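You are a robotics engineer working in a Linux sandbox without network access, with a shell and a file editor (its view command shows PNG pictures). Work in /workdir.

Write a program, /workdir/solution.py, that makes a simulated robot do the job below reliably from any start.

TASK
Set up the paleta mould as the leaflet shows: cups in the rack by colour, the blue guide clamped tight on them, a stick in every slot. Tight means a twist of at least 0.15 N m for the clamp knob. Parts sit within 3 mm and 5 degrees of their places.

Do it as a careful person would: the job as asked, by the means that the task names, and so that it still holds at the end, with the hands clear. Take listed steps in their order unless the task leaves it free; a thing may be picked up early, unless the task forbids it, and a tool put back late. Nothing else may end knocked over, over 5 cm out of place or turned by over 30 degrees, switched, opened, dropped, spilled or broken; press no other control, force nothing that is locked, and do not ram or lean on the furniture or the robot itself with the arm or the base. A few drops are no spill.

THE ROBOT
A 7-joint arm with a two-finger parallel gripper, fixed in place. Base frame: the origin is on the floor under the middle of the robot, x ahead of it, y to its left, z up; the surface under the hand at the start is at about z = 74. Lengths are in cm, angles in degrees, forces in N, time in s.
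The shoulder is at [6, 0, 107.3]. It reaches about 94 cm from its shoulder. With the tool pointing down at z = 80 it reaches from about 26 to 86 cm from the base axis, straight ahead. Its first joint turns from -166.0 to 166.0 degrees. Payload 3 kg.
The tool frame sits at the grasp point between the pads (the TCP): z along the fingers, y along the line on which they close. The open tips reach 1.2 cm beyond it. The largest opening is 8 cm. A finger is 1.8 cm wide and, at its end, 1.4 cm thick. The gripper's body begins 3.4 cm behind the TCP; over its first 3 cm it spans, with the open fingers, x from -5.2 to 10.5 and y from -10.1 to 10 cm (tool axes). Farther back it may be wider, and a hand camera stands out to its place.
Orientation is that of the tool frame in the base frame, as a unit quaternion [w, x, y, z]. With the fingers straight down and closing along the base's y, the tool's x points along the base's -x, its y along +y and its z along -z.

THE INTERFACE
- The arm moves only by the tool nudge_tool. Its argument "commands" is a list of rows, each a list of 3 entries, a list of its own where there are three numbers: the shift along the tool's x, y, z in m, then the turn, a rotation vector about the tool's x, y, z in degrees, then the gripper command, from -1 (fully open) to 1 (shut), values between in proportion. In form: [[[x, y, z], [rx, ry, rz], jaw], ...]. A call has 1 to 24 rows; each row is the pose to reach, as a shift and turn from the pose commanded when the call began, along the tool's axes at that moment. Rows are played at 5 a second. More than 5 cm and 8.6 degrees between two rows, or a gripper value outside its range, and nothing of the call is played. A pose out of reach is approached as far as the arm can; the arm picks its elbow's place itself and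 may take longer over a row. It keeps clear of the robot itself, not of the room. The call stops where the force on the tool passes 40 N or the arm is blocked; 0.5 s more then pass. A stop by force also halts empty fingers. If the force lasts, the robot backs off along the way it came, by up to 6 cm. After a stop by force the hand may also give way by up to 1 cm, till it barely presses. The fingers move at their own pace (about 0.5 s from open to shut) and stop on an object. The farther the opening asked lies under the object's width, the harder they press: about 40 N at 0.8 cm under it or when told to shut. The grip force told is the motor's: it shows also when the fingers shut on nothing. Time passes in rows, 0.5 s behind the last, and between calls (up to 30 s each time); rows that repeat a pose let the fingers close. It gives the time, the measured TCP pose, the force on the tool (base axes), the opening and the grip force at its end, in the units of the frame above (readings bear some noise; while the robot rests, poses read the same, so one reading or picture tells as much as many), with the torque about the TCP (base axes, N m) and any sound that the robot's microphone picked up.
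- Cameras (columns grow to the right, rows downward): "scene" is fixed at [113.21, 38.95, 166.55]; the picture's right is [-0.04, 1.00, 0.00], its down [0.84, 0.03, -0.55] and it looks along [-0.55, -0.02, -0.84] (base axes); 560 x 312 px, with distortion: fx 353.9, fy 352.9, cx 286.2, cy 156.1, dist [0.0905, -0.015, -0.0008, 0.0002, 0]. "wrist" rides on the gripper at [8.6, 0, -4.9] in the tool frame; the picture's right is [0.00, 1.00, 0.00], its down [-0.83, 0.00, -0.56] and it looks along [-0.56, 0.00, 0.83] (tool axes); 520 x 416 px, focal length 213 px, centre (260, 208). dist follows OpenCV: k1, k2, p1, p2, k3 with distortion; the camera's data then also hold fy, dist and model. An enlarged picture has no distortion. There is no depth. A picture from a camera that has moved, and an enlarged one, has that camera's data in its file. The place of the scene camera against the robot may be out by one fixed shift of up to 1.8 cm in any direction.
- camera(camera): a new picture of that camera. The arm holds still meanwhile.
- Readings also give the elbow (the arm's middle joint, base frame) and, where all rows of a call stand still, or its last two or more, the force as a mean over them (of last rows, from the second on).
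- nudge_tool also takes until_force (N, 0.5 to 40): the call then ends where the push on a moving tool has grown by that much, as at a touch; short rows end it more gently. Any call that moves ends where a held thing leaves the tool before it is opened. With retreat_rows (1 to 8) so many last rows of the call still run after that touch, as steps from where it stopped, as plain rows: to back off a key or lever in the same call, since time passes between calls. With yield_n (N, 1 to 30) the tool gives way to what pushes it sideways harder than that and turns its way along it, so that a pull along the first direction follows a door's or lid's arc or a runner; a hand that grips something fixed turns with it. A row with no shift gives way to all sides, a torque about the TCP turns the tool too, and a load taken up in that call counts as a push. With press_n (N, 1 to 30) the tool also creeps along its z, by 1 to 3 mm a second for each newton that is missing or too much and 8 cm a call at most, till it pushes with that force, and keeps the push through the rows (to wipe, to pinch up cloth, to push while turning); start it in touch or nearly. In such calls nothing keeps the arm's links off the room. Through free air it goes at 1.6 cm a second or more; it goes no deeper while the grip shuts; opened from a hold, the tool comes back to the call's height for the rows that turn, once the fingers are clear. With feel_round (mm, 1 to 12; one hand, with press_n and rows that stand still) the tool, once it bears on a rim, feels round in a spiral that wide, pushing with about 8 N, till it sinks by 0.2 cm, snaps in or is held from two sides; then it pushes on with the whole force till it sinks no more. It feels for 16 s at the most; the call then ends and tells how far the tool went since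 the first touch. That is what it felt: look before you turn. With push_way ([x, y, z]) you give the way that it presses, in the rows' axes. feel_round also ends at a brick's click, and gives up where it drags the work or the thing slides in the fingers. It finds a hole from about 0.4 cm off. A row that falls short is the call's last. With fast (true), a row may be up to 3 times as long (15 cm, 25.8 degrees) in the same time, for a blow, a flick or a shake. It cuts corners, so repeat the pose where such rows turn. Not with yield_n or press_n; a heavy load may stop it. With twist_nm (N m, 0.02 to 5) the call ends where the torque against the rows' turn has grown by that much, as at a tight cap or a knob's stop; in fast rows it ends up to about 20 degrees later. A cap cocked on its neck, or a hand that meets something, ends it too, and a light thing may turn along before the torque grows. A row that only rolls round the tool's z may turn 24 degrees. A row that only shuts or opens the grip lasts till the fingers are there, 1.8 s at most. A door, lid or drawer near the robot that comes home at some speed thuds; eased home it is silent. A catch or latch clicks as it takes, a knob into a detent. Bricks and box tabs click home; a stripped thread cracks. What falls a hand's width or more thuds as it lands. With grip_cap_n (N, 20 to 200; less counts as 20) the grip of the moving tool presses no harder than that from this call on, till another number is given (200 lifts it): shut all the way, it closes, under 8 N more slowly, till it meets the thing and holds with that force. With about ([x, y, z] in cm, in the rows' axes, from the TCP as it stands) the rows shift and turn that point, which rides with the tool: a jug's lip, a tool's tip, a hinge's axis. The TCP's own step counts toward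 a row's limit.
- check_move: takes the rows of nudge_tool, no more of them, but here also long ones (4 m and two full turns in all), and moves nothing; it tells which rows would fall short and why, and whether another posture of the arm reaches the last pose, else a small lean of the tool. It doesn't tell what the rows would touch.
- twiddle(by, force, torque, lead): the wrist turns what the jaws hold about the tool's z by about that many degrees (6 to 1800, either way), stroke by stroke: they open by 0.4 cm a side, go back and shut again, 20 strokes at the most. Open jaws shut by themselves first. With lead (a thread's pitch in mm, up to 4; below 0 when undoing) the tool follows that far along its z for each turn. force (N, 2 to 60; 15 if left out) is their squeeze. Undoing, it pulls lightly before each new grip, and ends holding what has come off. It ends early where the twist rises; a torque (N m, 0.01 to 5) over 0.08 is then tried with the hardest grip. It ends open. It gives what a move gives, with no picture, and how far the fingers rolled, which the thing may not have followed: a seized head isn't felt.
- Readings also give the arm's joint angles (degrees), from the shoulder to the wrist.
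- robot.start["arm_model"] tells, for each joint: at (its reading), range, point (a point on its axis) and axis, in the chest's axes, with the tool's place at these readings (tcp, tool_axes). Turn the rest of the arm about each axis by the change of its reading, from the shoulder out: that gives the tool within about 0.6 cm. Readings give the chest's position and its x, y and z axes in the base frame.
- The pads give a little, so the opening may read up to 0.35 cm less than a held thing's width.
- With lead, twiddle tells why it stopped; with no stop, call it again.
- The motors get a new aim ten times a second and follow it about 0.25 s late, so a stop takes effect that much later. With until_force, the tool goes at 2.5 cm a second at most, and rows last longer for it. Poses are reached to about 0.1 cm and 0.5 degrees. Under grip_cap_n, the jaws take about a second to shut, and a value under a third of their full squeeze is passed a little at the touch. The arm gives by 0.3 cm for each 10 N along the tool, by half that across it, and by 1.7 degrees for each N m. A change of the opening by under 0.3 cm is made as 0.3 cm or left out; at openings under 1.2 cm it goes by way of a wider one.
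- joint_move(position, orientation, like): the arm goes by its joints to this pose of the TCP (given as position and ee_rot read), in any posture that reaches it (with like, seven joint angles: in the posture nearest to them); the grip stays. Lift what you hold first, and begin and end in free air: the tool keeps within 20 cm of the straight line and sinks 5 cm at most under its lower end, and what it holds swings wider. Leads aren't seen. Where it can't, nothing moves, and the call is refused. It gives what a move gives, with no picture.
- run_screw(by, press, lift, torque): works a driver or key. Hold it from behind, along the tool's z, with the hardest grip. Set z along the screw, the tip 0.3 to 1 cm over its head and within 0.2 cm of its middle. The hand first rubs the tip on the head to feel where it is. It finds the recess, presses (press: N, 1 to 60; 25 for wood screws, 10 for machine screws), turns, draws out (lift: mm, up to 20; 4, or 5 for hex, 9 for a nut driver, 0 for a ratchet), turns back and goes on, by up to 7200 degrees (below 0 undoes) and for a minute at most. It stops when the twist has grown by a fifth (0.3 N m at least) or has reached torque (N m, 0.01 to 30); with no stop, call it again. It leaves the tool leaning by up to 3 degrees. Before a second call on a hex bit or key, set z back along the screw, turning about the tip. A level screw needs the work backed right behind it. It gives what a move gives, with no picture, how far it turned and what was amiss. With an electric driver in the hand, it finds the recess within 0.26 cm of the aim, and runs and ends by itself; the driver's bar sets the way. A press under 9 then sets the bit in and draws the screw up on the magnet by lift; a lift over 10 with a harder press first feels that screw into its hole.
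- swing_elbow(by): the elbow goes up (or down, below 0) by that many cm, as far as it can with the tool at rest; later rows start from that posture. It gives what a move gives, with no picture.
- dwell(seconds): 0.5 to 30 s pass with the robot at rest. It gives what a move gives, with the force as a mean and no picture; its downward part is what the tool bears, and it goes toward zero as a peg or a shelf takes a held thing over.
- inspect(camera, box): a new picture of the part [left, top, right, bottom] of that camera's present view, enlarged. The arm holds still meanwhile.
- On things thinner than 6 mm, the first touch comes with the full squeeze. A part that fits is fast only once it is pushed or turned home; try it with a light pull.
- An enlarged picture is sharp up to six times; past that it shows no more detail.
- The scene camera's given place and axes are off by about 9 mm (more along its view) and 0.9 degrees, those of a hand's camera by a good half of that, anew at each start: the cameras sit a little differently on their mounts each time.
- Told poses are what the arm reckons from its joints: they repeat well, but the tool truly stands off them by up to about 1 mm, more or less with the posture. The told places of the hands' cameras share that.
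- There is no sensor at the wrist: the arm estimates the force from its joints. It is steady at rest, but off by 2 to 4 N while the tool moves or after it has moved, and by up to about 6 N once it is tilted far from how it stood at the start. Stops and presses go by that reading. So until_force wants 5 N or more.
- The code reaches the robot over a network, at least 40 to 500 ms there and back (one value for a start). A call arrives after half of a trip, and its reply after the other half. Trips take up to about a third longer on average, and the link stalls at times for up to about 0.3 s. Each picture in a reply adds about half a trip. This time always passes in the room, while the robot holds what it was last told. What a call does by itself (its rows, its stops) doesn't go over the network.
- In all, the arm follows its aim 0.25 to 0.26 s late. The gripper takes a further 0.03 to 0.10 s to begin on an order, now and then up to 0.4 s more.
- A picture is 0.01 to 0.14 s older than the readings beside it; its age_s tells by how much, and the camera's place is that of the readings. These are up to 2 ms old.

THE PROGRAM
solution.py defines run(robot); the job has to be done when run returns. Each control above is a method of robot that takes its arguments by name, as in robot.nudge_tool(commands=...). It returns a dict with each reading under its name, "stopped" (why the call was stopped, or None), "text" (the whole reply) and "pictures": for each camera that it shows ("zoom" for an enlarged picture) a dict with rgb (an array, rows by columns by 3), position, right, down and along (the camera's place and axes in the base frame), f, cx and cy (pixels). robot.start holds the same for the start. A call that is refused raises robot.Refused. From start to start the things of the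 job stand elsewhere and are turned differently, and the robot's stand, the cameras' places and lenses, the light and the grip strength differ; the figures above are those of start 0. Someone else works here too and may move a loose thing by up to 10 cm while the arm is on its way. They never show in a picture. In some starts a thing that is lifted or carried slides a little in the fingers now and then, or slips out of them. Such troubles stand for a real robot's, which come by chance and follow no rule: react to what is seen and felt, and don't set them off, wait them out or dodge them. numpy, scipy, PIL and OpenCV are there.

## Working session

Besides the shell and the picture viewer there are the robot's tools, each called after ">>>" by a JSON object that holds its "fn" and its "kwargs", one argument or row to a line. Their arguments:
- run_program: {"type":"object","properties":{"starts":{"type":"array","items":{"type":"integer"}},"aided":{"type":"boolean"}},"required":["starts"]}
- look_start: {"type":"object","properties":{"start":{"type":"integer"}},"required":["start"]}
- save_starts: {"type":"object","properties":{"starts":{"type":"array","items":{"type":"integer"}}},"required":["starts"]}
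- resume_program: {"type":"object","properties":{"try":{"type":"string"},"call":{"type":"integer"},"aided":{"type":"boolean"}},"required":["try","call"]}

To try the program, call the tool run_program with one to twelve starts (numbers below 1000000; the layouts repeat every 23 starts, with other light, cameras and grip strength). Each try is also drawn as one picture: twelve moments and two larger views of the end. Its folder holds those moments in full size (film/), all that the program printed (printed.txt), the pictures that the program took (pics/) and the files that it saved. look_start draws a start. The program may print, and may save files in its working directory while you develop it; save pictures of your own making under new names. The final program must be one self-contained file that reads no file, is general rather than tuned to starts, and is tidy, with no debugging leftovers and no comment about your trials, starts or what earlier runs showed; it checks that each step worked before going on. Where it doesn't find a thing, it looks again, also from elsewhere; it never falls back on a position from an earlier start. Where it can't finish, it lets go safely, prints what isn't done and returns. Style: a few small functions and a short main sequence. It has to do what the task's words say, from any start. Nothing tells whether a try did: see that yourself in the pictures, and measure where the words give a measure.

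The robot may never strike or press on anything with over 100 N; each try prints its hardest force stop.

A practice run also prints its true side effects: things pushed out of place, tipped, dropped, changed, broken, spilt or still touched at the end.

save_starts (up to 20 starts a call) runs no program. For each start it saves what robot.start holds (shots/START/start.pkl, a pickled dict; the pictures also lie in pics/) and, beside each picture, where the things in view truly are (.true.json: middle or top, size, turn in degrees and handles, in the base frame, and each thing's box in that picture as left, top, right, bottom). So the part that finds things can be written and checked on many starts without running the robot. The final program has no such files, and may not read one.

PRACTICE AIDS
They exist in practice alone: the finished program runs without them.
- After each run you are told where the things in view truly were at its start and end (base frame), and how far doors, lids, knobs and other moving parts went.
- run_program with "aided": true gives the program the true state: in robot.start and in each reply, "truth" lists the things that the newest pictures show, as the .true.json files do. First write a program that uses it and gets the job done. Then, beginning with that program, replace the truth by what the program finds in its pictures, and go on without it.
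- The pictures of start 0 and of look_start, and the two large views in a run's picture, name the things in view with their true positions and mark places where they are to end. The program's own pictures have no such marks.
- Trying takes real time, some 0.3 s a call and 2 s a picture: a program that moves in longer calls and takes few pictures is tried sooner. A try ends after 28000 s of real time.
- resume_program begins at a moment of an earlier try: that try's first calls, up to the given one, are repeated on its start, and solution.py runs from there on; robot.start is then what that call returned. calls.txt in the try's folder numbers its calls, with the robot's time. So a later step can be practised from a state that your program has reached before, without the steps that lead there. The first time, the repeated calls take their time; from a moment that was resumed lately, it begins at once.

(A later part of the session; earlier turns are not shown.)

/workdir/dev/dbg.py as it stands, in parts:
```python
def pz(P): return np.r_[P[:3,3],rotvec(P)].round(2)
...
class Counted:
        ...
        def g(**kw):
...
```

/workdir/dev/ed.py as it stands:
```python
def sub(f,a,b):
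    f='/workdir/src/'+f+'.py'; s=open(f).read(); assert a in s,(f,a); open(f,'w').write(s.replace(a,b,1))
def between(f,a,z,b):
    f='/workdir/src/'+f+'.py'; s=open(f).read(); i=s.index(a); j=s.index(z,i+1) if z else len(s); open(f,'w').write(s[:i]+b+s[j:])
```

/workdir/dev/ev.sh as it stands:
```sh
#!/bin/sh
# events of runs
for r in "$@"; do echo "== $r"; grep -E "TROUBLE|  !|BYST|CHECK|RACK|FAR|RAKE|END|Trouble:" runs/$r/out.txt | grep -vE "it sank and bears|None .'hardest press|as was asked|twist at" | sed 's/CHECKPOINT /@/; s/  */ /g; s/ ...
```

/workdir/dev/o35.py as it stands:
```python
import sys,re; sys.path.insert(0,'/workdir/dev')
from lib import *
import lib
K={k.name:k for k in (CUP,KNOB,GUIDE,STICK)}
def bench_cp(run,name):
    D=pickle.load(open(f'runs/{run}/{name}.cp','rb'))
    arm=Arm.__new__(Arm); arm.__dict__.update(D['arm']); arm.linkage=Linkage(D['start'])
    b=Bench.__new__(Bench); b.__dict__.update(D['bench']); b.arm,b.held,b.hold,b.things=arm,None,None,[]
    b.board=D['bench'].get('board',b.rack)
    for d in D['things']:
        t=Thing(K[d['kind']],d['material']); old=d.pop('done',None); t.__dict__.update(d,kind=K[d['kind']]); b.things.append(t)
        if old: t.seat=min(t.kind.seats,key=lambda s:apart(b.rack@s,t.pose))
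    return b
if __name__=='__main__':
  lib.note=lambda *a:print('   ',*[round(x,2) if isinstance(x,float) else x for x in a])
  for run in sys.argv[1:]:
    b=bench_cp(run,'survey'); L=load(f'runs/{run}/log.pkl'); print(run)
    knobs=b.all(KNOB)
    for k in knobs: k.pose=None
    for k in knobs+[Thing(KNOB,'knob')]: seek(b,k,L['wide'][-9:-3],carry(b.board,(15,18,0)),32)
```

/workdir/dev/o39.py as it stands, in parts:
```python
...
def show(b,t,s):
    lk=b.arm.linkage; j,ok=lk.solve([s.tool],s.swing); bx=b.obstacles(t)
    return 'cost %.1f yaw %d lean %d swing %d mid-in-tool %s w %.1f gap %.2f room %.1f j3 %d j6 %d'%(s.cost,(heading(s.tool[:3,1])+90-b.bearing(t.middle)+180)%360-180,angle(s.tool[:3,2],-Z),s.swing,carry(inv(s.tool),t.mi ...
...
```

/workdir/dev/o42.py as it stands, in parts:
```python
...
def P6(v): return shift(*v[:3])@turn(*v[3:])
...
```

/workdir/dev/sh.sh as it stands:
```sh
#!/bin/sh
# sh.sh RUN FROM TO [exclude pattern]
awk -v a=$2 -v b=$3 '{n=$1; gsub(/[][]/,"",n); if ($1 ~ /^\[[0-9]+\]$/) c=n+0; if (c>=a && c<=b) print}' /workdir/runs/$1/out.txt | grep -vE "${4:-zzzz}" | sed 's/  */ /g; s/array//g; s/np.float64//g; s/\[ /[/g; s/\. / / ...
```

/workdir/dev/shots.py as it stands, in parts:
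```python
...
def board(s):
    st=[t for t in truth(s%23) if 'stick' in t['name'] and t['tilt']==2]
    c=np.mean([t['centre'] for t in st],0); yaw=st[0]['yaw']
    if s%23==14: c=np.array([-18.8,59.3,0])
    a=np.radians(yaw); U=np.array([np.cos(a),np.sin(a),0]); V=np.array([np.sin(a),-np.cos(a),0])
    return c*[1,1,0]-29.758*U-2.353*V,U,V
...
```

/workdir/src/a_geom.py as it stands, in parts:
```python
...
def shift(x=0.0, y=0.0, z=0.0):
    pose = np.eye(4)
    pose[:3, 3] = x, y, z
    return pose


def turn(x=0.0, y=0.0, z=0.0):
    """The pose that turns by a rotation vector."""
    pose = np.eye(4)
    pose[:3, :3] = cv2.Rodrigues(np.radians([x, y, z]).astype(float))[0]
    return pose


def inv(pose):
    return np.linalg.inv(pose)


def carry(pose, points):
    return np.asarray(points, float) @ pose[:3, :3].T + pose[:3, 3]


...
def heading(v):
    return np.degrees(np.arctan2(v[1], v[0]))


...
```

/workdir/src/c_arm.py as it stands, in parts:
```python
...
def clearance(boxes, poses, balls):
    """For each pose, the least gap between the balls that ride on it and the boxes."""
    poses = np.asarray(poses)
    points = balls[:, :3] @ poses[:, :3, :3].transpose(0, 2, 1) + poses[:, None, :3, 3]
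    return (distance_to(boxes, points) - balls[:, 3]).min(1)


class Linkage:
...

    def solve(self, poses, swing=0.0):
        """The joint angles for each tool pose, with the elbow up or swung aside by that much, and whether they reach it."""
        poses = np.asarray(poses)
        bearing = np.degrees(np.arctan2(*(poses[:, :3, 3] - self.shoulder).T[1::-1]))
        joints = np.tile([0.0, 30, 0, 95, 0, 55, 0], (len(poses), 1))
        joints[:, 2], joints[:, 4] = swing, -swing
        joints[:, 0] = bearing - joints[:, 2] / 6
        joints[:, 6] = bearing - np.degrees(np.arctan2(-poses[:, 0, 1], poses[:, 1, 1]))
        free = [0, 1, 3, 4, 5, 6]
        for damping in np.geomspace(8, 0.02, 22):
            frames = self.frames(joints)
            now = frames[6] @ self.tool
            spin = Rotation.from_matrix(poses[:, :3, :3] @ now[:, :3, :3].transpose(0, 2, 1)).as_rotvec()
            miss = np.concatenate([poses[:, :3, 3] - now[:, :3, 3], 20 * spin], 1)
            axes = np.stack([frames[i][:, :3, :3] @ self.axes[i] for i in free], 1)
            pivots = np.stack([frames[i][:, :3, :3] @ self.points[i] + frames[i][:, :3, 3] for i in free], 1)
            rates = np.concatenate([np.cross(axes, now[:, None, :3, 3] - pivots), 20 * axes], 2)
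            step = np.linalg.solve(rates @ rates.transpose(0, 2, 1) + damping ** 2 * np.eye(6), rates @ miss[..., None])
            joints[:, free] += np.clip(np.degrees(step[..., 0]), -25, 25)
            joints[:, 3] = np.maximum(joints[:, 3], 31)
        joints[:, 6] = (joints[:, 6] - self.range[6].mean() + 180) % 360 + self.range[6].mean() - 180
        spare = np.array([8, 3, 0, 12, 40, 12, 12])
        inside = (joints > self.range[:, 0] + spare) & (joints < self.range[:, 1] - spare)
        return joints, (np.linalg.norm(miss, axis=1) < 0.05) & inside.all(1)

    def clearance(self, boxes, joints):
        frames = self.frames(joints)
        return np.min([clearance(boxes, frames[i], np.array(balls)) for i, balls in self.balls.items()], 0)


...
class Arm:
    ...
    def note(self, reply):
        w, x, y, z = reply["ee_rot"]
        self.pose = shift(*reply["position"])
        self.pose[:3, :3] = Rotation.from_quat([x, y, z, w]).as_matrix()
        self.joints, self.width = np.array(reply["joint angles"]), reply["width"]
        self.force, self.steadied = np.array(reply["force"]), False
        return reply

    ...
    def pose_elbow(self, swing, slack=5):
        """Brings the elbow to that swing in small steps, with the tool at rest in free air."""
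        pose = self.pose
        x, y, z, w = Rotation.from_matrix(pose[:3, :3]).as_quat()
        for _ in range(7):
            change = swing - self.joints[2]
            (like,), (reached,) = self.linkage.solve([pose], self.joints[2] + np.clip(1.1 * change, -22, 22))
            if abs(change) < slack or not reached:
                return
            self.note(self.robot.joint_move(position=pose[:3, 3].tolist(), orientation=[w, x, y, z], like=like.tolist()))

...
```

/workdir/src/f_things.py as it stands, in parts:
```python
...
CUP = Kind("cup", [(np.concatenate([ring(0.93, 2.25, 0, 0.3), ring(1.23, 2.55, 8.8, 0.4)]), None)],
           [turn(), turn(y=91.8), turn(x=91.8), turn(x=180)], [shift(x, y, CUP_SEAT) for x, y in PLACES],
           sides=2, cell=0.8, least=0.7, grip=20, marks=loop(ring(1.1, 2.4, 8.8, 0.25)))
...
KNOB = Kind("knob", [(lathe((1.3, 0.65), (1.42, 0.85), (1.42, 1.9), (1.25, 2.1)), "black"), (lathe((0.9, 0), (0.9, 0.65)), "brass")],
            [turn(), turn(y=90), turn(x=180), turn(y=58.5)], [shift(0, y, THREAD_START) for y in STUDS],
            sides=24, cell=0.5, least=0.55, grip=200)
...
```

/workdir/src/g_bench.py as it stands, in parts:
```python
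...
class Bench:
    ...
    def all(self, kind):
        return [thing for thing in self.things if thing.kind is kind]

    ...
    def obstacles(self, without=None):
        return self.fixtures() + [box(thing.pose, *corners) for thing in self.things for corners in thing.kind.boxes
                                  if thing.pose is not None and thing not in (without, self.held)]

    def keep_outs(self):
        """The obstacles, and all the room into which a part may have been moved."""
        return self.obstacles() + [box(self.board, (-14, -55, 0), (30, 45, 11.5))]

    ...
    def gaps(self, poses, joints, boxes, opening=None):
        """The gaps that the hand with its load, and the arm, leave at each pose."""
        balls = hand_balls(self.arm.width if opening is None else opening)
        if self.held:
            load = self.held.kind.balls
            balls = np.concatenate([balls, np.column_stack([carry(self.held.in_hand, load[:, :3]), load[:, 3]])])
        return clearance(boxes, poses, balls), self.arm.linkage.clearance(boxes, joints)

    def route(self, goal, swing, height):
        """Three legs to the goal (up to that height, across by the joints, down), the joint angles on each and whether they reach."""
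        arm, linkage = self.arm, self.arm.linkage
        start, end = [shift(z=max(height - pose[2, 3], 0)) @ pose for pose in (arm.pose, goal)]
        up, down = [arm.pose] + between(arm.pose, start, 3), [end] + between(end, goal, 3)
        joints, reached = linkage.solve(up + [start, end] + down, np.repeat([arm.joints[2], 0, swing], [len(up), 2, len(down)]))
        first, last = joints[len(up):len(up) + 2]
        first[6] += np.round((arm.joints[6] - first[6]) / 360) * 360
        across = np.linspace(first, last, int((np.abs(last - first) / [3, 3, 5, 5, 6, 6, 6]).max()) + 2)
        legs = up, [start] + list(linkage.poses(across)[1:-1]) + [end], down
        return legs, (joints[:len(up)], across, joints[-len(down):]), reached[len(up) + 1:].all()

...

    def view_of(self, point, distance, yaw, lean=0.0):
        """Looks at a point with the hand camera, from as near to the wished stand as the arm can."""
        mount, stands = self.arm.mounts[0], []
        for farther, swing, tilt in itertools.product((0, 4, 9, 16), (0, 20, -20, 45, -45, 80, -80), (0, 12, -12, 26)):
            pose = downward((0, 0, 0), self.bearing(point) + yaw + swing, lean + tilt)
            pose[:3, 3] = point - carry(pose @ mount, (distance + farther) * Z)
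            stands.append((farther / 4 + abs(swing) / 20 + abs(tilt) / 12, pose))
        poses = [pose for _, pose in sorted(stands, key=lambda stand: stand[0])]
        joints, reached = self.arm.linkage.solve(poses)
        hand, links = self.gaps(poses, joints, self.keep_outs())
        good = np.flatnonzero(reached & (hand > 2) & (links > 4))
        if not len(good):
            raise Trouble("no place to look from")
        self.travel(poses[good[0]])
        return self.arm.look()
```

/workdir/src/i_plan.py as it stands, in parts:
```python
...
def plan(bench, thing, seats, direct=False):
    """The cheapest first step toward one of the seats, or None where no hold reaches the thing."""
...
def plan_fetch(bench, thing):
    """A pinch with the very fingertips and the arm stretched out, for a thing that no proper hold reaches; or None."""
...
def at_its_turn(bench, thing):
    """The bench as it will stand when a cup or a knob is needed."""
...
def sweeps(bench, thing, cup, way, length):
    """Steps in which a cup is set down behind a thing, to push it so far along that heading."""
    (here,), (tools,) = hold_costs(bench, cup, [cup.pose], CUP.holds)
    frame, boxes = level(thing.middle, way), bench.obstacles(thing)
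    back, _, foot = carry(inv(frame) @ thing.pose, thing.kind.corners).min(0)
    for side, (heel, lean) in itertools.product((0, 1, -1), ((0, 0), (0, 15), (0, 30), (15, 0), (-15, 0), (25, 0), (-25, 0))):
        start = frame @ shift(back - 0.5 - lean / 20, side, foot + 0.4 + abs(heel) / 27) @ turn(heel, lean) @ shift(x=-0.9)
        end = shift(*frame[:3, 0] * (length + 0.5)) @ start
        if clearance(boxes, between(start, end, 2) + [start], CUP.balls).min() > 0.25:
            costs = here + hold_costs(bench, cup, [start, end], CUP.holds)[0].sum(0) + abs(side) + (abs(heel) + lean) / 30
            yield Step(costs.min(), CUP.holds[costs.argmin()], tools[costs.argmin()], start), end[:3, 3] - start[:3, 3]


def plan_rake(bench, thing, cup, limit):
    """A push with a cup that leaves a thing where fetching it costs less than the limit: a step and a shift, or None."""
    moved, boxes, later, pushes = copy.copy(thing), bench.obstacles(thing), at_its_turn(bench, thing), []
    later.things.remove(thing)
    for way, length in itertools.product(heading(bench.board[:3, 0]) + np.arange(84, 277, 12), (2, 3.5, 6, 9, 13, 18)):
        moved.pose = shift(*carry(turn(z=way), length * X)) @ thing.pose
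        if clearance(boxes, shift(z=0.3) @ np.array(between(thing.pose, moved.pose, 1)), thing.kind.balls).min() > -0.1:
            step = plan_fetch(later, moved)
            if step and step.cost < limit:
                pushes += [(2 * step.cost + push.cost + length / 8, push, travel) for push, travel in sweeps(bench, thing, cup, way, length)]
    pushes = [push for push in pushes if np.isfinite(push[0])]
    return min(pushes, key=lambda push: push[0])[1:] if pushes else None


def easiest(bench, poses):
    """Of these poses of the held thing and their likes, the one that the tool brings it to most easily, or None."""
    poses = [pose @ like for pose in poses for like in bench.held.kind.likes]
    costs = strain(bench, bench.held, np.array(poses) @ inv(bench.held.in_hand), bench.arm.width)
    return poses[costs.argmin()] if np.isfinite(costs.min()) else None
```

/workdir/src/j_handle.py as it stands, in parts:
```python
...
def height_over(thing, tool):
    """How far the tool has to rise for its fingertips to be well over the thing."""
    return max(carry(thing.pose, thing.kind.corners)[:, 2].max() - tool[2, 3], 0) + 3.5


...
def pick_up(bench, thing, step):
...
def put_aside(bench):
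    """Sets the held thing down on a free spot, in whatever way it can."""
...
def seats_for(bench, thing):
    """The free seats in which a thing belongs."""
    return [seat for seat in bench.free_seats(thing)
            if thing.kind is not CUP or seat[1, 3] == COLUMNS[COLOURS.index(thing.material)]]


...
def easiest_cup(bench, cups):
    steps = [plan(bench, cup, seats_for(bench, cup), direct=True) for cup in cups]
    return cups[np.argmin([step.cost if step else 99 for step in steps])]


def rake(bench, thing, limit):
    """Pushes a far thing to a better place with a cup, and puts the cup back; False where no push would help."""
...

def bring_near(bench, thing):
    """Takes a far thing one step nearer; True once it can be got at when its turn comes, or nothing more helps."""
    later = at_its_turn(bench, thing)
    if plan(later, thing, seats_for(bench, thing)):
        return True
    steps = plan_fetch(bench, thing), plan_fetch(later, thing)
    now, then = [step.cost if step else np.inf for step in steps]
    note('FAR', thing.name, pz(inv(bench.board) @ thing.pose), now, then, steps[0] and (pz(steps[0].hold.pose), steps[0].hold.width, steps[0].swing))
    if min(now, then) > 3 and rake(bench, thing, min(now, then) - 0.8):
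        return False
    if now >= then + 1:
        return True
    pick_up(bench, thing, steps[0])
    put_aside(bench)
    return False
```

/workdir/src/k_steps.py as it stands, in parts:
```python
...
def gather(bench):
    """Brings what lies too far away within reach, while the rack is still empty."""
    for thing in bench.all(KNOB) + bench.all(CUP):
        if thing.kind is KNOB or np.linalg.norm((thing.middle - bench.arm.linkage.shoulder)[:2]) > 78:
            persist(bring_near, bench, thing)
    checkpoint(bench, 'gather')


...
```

```bash
cd /workdir && W=170 dev/sh.sh 033_start8 196 230 "lower|load|links|grip" | awk '!s[$0]++' | head -12; python3 - <<'E'
import sys; sys.path.insert(0,'dev')
from ed import *
between('i_plan','        if clearance(boxes, between(start, end, 2)','            costs = here','''        path = between(start, end, 2) + [start]
        if min(clearance(boxes, shift(*frame[:3, 1] * miss) @ path, walls).min() for miss in (-0.4, 0.4)) > 0.2:
''')
sub('i_plan','''    back, _, foot = carry''','''    walls = np.pad(np.linspace(*np.split(CUP.corners, 2), 30).reshape(-1, 3), ((0, 0), (0, 1)))
    back, _, foot = carry''')
sub('i_plan','itertools.product((0, 1, -1), ((0, 0)','itertools.product((0, 0.9, -0.9, 1.6, -1.6), ((0, 0)')
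between('i_plan','def plan_rake','def easiest','''def fetch_costs(bench, thing):
    """What it costs to fetch a thing now, and at its turn."""
    steps = plan_fetch(bench, thing), plan_fetch(at_its_turn(bench, thing), thing)
    return [step.cost if step else np.inf for step in steps]


def plan_rake(bench, thing, cup, limit):
    """A push with a cup that leaves a thing where fetching it costs less than the limit: a step and a shift, or None."""
    moved, trial, boxes, pushes = copy.copy(thing), copy.copy(bench), bench.obstacles(thing), []
    trial.things = [moved if other is thing else other for other in bench.things]
    for way, length in itertools.product(heading(bench.board[:3, 0]) + np.arange(84, 277, 8), (2, 3.5, 6, 9, 13, 18)):
        moved.pose = shift(*carry(turn(z=way), length * X)) @ thing.pose
        if clearance(boxes, shift(z=0.3) @ between(thing.pose, moved.pose, 1), thing.kind.balls).min() > -0.1:
            cost = min(fetch_costs(trial, moved))
            if cost < limit:
                pushes += [(2 * cost + push.cost + length / 8, push, travel) for push, travel in sweeps(bench, thing, cup, way, length)]
    pushes = [push for push in pushes if np.isfinite(push[0])]
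    return min(pushes, key=lambda push: push[0])[1:] if pushes else None


''')
between('j_handle','def bring_near',None,'''def bring_near(bench, thing):
    """Takes a far thing one step nearer; True once it can be got at when its turn comes, or nothing more helps."""
    if plan(at_its_turn(bench, thing), thing, seats_for(bench, thing)):
        return True
    now, later = fetch_costs(bench, thing)
    note('FAR', thing.name, pz(inv(bench.board) @ thing.pose), now, later)
    if min(now, later) > 3.3 and rake(bench, thing, min(now, later) - 0.8):
        return False
    if now >= later + 1:
        return True
    pick_up(bench, thing, plan_fetch(bench, thing))
    put_aside(bench)
    return False
''')
E
cat > dev/o49.py <<'E'
from o42 import *
from o39 import show
b=bench_cp('033_start8','survey'); t=b.all(KNOB)[1]; cup=easiest_cup(b,b.all(CUP))
for nm,v in (('side',(24.24,8.35,0.1,-4.48,89.92,4.48)),('tilt',(22.97,7.71,-0.49,-9.45,57.97,16.87))):
  t.pose=b.board@P6(v); P=t.pose
  for dx in (0,-1,-2) if nm=='side' else (0,-0.6):
    s=''
    for dy in (3,0,-3,-6,-9,-13):
      t.pose=b.board@shift(dx,dy)@inv(b.board)@P; s+=' | %d: %.1f %.1f'%(dy,*fetch_costs(b,t))
    print(nm,dx,s)
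  t.pose=P; t0=time.time(); r=plan_rake(b,t,cup,np.inf); print(r and (r[0].cost,pz(inv(b.board)@r[0].stop),r[1]@b.board[:3,:3]),time.time()-t0)
E
python3 dev/o49.py
```

```text
[199] down 0.97 [-0.08 0.04 0.01 0 0 0.18]
[215] seek knob 7 0.84 [22.37 10.04 -0.5 2.21 58.47 -3.95]
[215] FAR knob [22.35 9.97 -0.5 2.22 58.47 -3.97] 5.87 inf (([-1.5 , -0.19, 1.44, 126.84, 19.49, 121.43]), (2.5), -30)
[216] TROUBLE no clear way for the arm [18.75 0.72 15.12 -89 144.19 9.35] 3.88
[217] FAR knob [22.35 9.97 -0.5 2.22 58.47 -3.97] 5.87 inf (([-1.5 , -0.19, 1.44, 126.84, 19.49, 121.43]), (2.5), -30)
[218] TROUBLE no clear way for the arm [18.82 0.71 19.14 -89.02 144.24 9.58] 3.88
[218] FAR knob [22.35 9.97 -0.5 2.22 58.47 -3.97] 5.87 inf (([-1.5 , -0.19, 1.44, 126.84, 19.49, 121.43]), (2.5), -30)
[219] TROUBLE no clear way for the arm [18.82 0.71 19.14 -89.02 144.24 9.58] 3.88
[219] FAR knob [22.35 9.97 -0.5 2.22 58.47 -3.97] 5.87 inf (([-1.5 , -0.19, 1.44, 126.84, 19.49, 121.43]), (2.5), -30)
[220] TROUBLE no clear way for the arm [18.82 0.71 19.14 -89.02 144.24 9.58] 3.88
[220] FAR knob [22.35 9.97 -0.5 2.22 58.47 -3.97] 5.87 inf (([-1.5 , -0.19, 1.44, 126.84, 19.49, 121.43]), (2.5), -30)
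[221] TROUBLE no clear way for the arm [18.82 0.71 19.14 -89.02 144.24 9.58] 3.88
side 0  | 3: inf inf | 0: inf inf | -3: inf inf | -6: inf inf | -9: inf inf | -13: inf inf
side -1  | 3: inf inf | 0: inf inf | -3: inf inf | -6: inf inf | -9: inf inf | -13: inf inf
side -2  | 3: inf inf | 0: 4.8 inf | -3: 4.6 inf | -6: 5.4 inf | -9: inf inf | -13: inf inf
(np.float64(3.804154304034043), array([  29.16,    9.57,   -0.46,   42.56,    5.98, -158.84]), array([-2.4 , -0.69,  0.  ])) 70.73088455200195
tilt 0  | 3: inf inf | 0: inf inf | -3: inf inf | -6: inf inf | -9: inf inf | -13: inf inf
tilt -0.6  | 3: inf inf | 0: inf inf | -3: 5.1 inf | -6: 5.9 inf | -9: inf inf | -13: inf inf
(np.float64(3.415631550772549), array([ 25.92,  10.7 ,   0.08,  18.27, -21.78, -98.23]), array([-0.69, -3.94,  0.  ])) 40.33015418052673
```

```bash
cd /workdir && cat > dev/o50.py <<'E'
from o42 import *
from o39 import show
b=bench_cp('033_start8','survey'); t=b.all(KNOB)[1]
t.pose=b.board@P6((22.35,9.97,-0.5,2.22,58.47,-3.97)); s=plan_fetch(b,t); print(show(b,t,s))
goal=shift(z=height_over(t,s.tool))@s.tool; arm=b.arm; arm.pose=b.rack@P6((18.82,0.71,19.14,-89.02,144.24,9.58)); arm.joints=arm.linkage.solve([arm.pose])[0][0]; arm.width=3.9
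for h in goal[2,3]+np.array([0,6,9,12,16,21]):
    legs,joints,reached=b.route(goal,s.swing,h); g=[np.array(b.gaps(*leg,b.keep_outs())).T for leg in zip(legs,joints)]
    print(round(h),reached,[x.min(0).round(1) for x in g],g[2][-1].round(1),joints[2][0].round(),joints[1][-1].round())
t.pose=b.board@P6((24.24,8.35,0.1,-4.48,89.92,4.48)); P=t.pose; b.all(KNOB)[0].pose=b.board@shift(-19,44,-1.2)
for nm,v,dxs in (('side',(24.24,8.35,0.1,-4.48,89.92,4.48),(-1,-2)),('tilt',(22.97,7.71,-0.49,-9.45,57.97,16.87),(0,-0.6))):
  P=b.board@P6(v)
  for dx in dxs:
    s=''
    for dy in (-3,-6,-9,-13,-18):
      t.pose=b.board@shift(dx,dy)@inv(b.board)@P; s+=' | %d: %.1f %.1f'%(dy,*fetch_costs(b,t))
    print(nm,dx,s)
E
python3 dev/o50.py
```

```text
cost 5.9 yaw 0 lean 28 swing -30 mid-in-tool [-0.3 -0.1  1.5] w 2.5 gap 0.37 room 1.2 j3 44 j6 -196
80 False [array([6.3, 9.6]), array([-6.1,  2.3]), array([-6.1,  2.9])] [-6.1  2.9] [  70.   76.  -30.   51.   44.   32. -198.] [  54.   71.    0.   54.    0.   26. -180.]
86 False [array([6.3, 9.6]), array([-1.6,  8. ]), array([-6.1,  2.9])] [-6.1  2.9] [  71.   68.  -30.   57.   41.   34. -198.] [  54.   63.    0.   59.    0.   28. -180.]
89 False [array([6.3, 9.6]), array([1.3, 9.6]), array([-6.1,  2.9])] [-6.1  2.9] [  71.   65.  -30.   58.   40.   35. -197.] [  54.   60.    0.   61.    0.   30. -180.]
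92 False [array([6.3, 9.6]), array([3.8, 9.6]), array([-6.1,  2.9])] [-6.1  2.9] [  71.   62.  -30.   59.   38.   37. -196.] [  54.   57.    0.   61.    0.   32. -180.]
96 False [array([6.3, 9.6]), array([7.1, 9.8]), array([-6.1,  2.9])] [-6.1  2.9] [  71.   59.  -30.   59.   35.   40. -195.] [  54.   54.    0.   61.    0.   36. -180.]
101 False [array([6.3, 9.1]), array([12.2,  9.1]), array([-6.1,  2.9])] [-6.1  2.9] [  70.   55.  -30.   57.   32.   45. -193.] [  54.   51.    0.   59.    0.   41. -180.]
side -1  | -3: inf inf | -6: 4.4 inf | -9: 4.3 inf | -13: 4.4 inf | -18: inf inf
side -2  | -3: 4.6 inf | -6: 3.9 inf | -9: 3.6 inf | -13: 3.7 4.4 | -18: inf inf
tilt 0  | -3: inf inf | -6: 5.0 inf | -9: 5.2 inf | -13: 5.1 inf | -18: inf inf
tilt -0.6  | -3: 5.1 inf | -6: 4.1 inf | -9: 4.1 5.6 | -13: 4.2 5.4 | -18: inf inf
```

```bash
cd /workdir && python3 - <<'E'
import sys; sys.path.insert(0,'dev')
from ed import *
sub('c_arm','def solve(self, poses, swing=0.0):','def solve(self, poses, swing=0.0, care=1.0):')
sub('c_arm','''and whether they reach it."""''','''and whether they reach it.

        Care scales the room that is kept from the joints' limits.
        """''')
sub('c_arm','spare = np.array([8, 3, 0, 12, 40, 12, 12])','spare = care * np.array([8, 3, 0, 12, 40, 12, 12])')
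sub('c_arm','np.clip(1.1 * change, -22, 22))','np.clip(1.1 * change, -22, 22), 0.3)')
sub('g_bench','[len(up), 2, len(down)]))','[len(up), 2, len(down)]), 0.4)')
sub('g_bench','''    def view_of(''','''    def reach(self, thing):
        return np.linalg.norm((thing.middle - self.arm.linkage.shoulder)[:2])

    def view_of(''')
between('j_handle','def bring_near',None,'''def bring_near(bench, thing):
    """Takes a far thing one step nearer; True once it can be got at when its turn comes, or nothing more helps."""
    proper = plan(at_its_turn(bench, thing), thing, seats_for(bench, thing))
    if proper and (thing.kind is CUP or bench.reach(thing) < 82):
        return True
    now, later = fetch_costs(bench, thing)
    note('FAR', thing.name, pz(inv(bench.board) @ thing.pose), now, later, proper and proper.cost)
    if not proper and min(now, later) > 3.3 and rake(bench, thing, min(now, later) - 0.6):
        return False
    if now >= (2 if proper else later + 1):
        return True
    pick_up(bench, thing, plan_fetch(bench, thing))
    put_aside(bench)
    return False
''')
between('k_steps','    for thing in bench.all(KNOB) + bench.all(CUP):','            persist','''    for thing in sorted(bench.all(KNOB) + bench.all(CUP), key=bench.reach):
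        if thing.kind is KNOB or bench.reach(thing) > 78:
''')
E
dev/mk t7
```

```text
(no output)
```

>>> {"fn": "run_program", "kwargs": {
  "starts": [8,0,21],
  "aided": true
}}

```text
start 8: the program ran to its end; ended at 3738 s after 2281 calls; force stops 0; side effects: none; picture: runs/034_start8/film.png
truly, at the start (base frame, cm): red paleta cup middle [68.1, 27.4, 79.6], turned 138.0 degrees; paleta stick middle [35.2, 67.1, 80.9], turned 135.0 degrees; red paleta cup middle [79.1, 33.1, 79.6], turned -165.0 degrees; paleta stick middle [31.0, 62.8, 80.9], turned 135.0 degrees; yellow paleta cup middle [62.6, 29.8, 79.6], turned -127.0 degrees; paleta stick middle [32.3, 70.0, 80.9], turned 135.0 degrees; yellow paleta cup middle [73.6, 43.1, 79.6], turned 84.0 degrees; paleta stick middle [28.0, 65.8, 80.9], turned 135.0 degrees; green paleta cup middle [80.9, 40.7, 79.6], turned -11.0 degrees; paleta stick middle [29.3, 73.0, 80.9], turned 135.0 degrees; green paleta cup middle [66.0, 19.8, 79.6], turned -178.0 degrees; paleta stick middle [25.1, 68.8, 80.9], turned 135.0 degrees; purple paleta cup middle [70.5, 33.4, 79.6], turned 74.0 degrees; paleta stick middle [26.3, 76.0, 80.9], turned 135.0 degrees; purple paleta cup middle [76.4, 20.8, 79.6], turned 79.0 degrees; paleta stick middle [22.1, 71.7, 80.9], turned 135.0 degrees
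truly, at the end (base frame, cm): red paleta cup middle [56.4, 42.0, 80.1], turned 135.0 degrees; paleta stick middle [43.3, 55.0, 81.8], turned 135.0 degrees; paleta stick middle [39.6, 51.4, 81.8], turned 135.0 degrees; yellow paleta cup middle [52.0, 46.4, 80.1], turned -45.0 degrees; paleta stick middle [56.4, 41.8, 81.8], turned 135.0 degrees; paleta stick middle [52.6, 38.2, 81.8], turned 135.0 degrees; paleta stick middle [29.3, 73.0, 80.9], turned 135.0 degrees; green paleta cup middle [47.7, 50.7, 80.1], turned -45.0 degrees; paleta stick middle [36.3, 63.4, 77.7], turned 70.0 degrees; purple paleta cup middle [43.2, 55.1, 80.1], turned 135.0 degrees; paleta stick middle [26.3, 76.0, 80.9], turned 135.0 degrees; paleta stick middle [22.1, 71.7, 80.9], turned 135.0 degrees; stick guide middle [48.0, 46.6, 86.1], turned 135.0 degrees; clamp knob middle [38.0, 56.7, 86.4], turned 34.0 degrees; clamp knob middle [58.0, 36.6, 86.4], turned -72.0 degrees; paleta work board middle [52.0, 50.6, 76.1], turned 135.0 degrees
EXC Trouble('a stick was not found')

start 0: the program ran to its end; ended at 1561 s after 897 calls; force stops 0; side effects: none; picture: runs/034_start0/film.png
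truly, at the start (base frame, cm): red paleta cup middle [65.9, 23.5, 79.6], turned -87.0 degrees; paleta stick middle [31.7, 63.5, 80.9], turned 135.0 degrees; red paleta cup middle [88.3, 18.9, 75.1], turned 40.0 degrees; paleta stick middle [27.5, 59.3, 80.9], turned 135.0 degrees; yellow paleta cup middle [54.4, 26.4, 79.6], turned -139.0 degrees; paleta stick middle [28.7, 66.5, 80.9], turned 135.0 degrees; yellow paleta cup middle [73.5, 44.7, 79.6], turned -25.0 degrees; paleta stick middle [24.5, 62.3, 80.9], turned 135.0 degrees; green paleta cup middle [76.4, 33.9, 79.6], turned 3.0 degrees; paleta stick middle [25.8, 69.5, 80.9], turned 135.0 degrees; green paleta cup middle [62.2, 15.6, 79.6], turned -15.0 degrees; paleta stick middle [21.5, 65.2, 80.9], turned 135.0 degrees; purple paleta cup middle [60.8, 31.8, 79.6], turned 135.0 degrees; paleta stick middle [22.8, 72.4, 80.9], turned 135.0 degrees; purple paleta cup middle [75.7, 22.0, 79.6], turned 150.0 degrees; paleta stick middle [18.6, 68.2, 80.9], turned 135.0 degrees
truly, at the end (base frame, cm): paleta stick middle [39.8, 51.5, 81.8], turned 135.0 degrees; red paleta cup middle [52.8, 38.4, 80.1], turned -45.0 degrees; paleta stick middle [36.1, 47.9, 81.8], turned 135.0 degrees; yellow paleta cup middle [48.5, 42.8, 80.1], turned 135.0 degrees; paleta stick middle [52.8, 38.2, 81.8], turned 134.0 degrees; yellow paleta cup middle [44.8, 39.1, 80.1], turned -45.0 degrees; green paleta cup middle [40.4, 43.5, 80.1], turned 135.0 degrees; paleta stick middle [44.8, 38.9, 81.8], turned 134.0 degrees; green paleta cup middle [44.0, 47.1, 80.1], turned 135.0 degrees; paleta stick middle [48.4, 42.7, 81.8], turned 134.0 degrees; purple paleta cup middle [39.8, 51.6, 80.1], turned 135.0 degrees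; paleta stick middle [40.4, 43.5, 81.8], turned 134.0 degrees; purple paleta cup middle [36.1, 47.9, 80.1], turned -45.0 degrees; paleta stick middle [44.1, 47.1, 81.8], turned 134.0 degrees; stick guide middle [44.5, 43.0, 86.1], turned 134.0 degrees; clamp knob middle [54.5, 33.0, 86.4], turned 108.0 degrees

start 21: the program ran to its end; ended at 1401 s after 738 calls; force stops 0; side effects: none; picture: runs/034_start21/film.png
truly, at the start (base frame, cm): red paleta cup middle [62.7, 25.0, 79.6], turned -150.0 degrees; paleta stick middle [31.7, 63.5, 80.9], turned 135.0 degrees; red paleta cup middle [84.5, 26.6, 79.6], turned -156.0 degrees; paleta stick middle [27.5, 59.3, 80.9], turned 135.0 degrees; yellow paleta cup middle [54.8, 22.8, 79.6], turned 91.0 degrees; paleta stick middle [28.8, 66.5, 80.9], turned 135.0 degrees; yellow paleta cup middle [68.7, 37.8, 79.6], turned -101.0 degrees; paleta stick middle [24.5, 62.3, 80.9], turned 135.0 degrees; green paleta cup middle [73.8, 31.2, 79.6], turned 137.0 degrees; paleta stick middle [25.8, 69.5, 80.9], turned 135.0 degrees; green paleta cup middle [66.5, 11.4, 79.6], turned 22.0 degrees; paleta stick middle [21.5, 65.2, 80.9], turned 135.0 degrees; purple paleta cup middle [60.8, 31.8, 79.6], turned 135.0 degrees; paleta stick middle [22.8, 72.4, 80.9], turned 135.0 degrees; purple paleta cup middle [74.5, 23.2, 79.6], turned 49.0 degrees; paleta stick middle [18.6, 68.2, 80.9], turned 135.0 degrees
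truly, at the end (base frame, cm): red paleta cup middle [49.1, 34.5, 80.1], turned -45.0 degrees; paleta stick middle [52.9, 38.1, 81.8], turned 135.0 degrees; red paleta cup middle [52.9, 38.3, 80.1], turned -45.0 degrees; paleta stick middle [49.1, 34.5, 81.8], turned 135.0 degrees; yellow paleta cup middle [44.8, 38.9, 80.1], turned 135.0 degrees; paleta stick middle [39.7, 51.3, 81.8], turned 135.0 degrees; yellow paleta cup middle [48.5, 42.6, 80.1], turned -45.0 degrees; paleta stick middle [36.0, 47.6, 81.8], turned 135.0 degrees; green paleta cup middle [40.4, 43.3, 80.1], turned 135.0 degrees; paleta stick middle [44.2, 46.8, 81.8], turned 135.0 degrees; green paleta cup middle [44.2, 47.1, 80.1], turned 135.0 degrees; paleta stick middle [48.5, 42.4, 81.8], turned 135.0 degrees; purple paleta cup middle [39.7, 51.4, 80.1], turned 135.0 degrees; paleta stick middle [40.5, 43.1, 81.8], turned 135.0 degrees; purple paleta cup middle [36.1, 47.7, 80.1], turned 135.0 degrees; paleta stick middle [44.8, 38.7, 81.8], turned 135.0 degrees
```

```bash
cd /workdir && W=120 dev/ev.sh 034_start8 034_start0 034_start21 | head -70
```

```text
== 034_start8
 [35] @survey
[46] FAR knob [ 21.32 -2.76 -0.04 0. 0. -42.48] 1.42 1.55 2.81
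[96] FAR knob [24.2 8.31 0.1 -4.36 89.92 4.36] inf inf None
[96] RAKE knob 4.19 [24.2 8.31 0.1 -4.36 89.92 4.36] [ 27.04 11.01 0.02 17.08 -23.51 -106.05] [-2.01 -6.18 0. ]
[149] FAR knob [ 22.41 3.27 0.06 12.43 89.37 -12.43] 5.59 inf None
[149] RAKE knob 2.72 [ 22.41 3.27 0.06 12.43 89.37 -12.43] [ 25.12 5.74 -0.39 11.62 -12.04 -91.42] [-0.14 -4. 0. ]
[200] FAR knob [22.45 -0.49 0.06 0.64 90. -0.64] 3.44 inf None [234] @gather
[495] ! nudge_tool t=776.6 stopped in row 3: the held thing left the tool; the commanded pose is now the measured one {'
[495] TROUBLE a move was stopped: stopped in row 3: the held thing left the tool; the commanded pose is now the measured [607] @cups [631] @guide
[744] RACK 0.81 [-0.01 0.01 0. 0. 0. -0.04] [785] @knobs
[911] ! nudge_tool t=1660.8 stopped in row 4: the held thing left the tool; the commanded pose is now the measured one {
[911] TROUBLE a move was stopped: stopped in row 4: the held thing left the tool; the commanded pose is now the measured
[1026] TROUBLE a stick was not found [ -2.12 28.94 16.22 122.56 -131.45 -0.28] 0.0(x13)
<run_path>.Trouble: a stick was not found
== 034_start0
 [34] @survey
[46] FAR knob [ 22.9 7.01 0.22 -16.16 88.94 16.16] 2.27 2.28 6.62
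[59] FAR knob [ 18.11 32.22 -0.03 0. 0. -44.9 ] 1.48 1.48 1.6
[111] FAR red cup [ 13.95 -43.55 0.04 73.39 68.76 -71.12] 3.6 3.0 None
[119] TROUBLE the fingers met something at the red cup [ 14.01 -45.34 1.79 134.24 -95.67 26.07] 6.26
[135] FAR red cup [ 14.06 -43.62 0.12 73.49 68.69 -71.21] 3.6 2.98 None
[143] TROUBLE the fingers met something at the red cup [ 14.25 -45.4 1.89 134.69 -95.54 26.29] 6.26
[159] FAR red cup [ 14.27 -43.67 0.07 73.41 68.75 -71.14] 3.74 3.19 None [222] @gather [505] @cups [533] @guide
[600] ! nudge_tool t=1021.5 None {'out of reach, approached as far as the arm can': 'row 12 (row 12: the arm is stretche [674] @knobs [896] @sticks
[897] END cpu 82.08 MB 371
== 034_start21
 [33] @survey
[58] FAR knob [ 22.91 25.53 0.12 -22.53 87.94 22.53] 6.24 6.24 None
[58] RAKE knob 3.14 [ 22.91 25.53 0.12 -22.53 87.94 22.53] [ 25.54 29.02 -0.34 11.62 -12.04 -91.42] [ -0.65 -18.49 0. ] [111] @gather [328] @cups [356] @guide [510] @knobs [737] @sticks
[738] END cpu 98.44 MB 371
```

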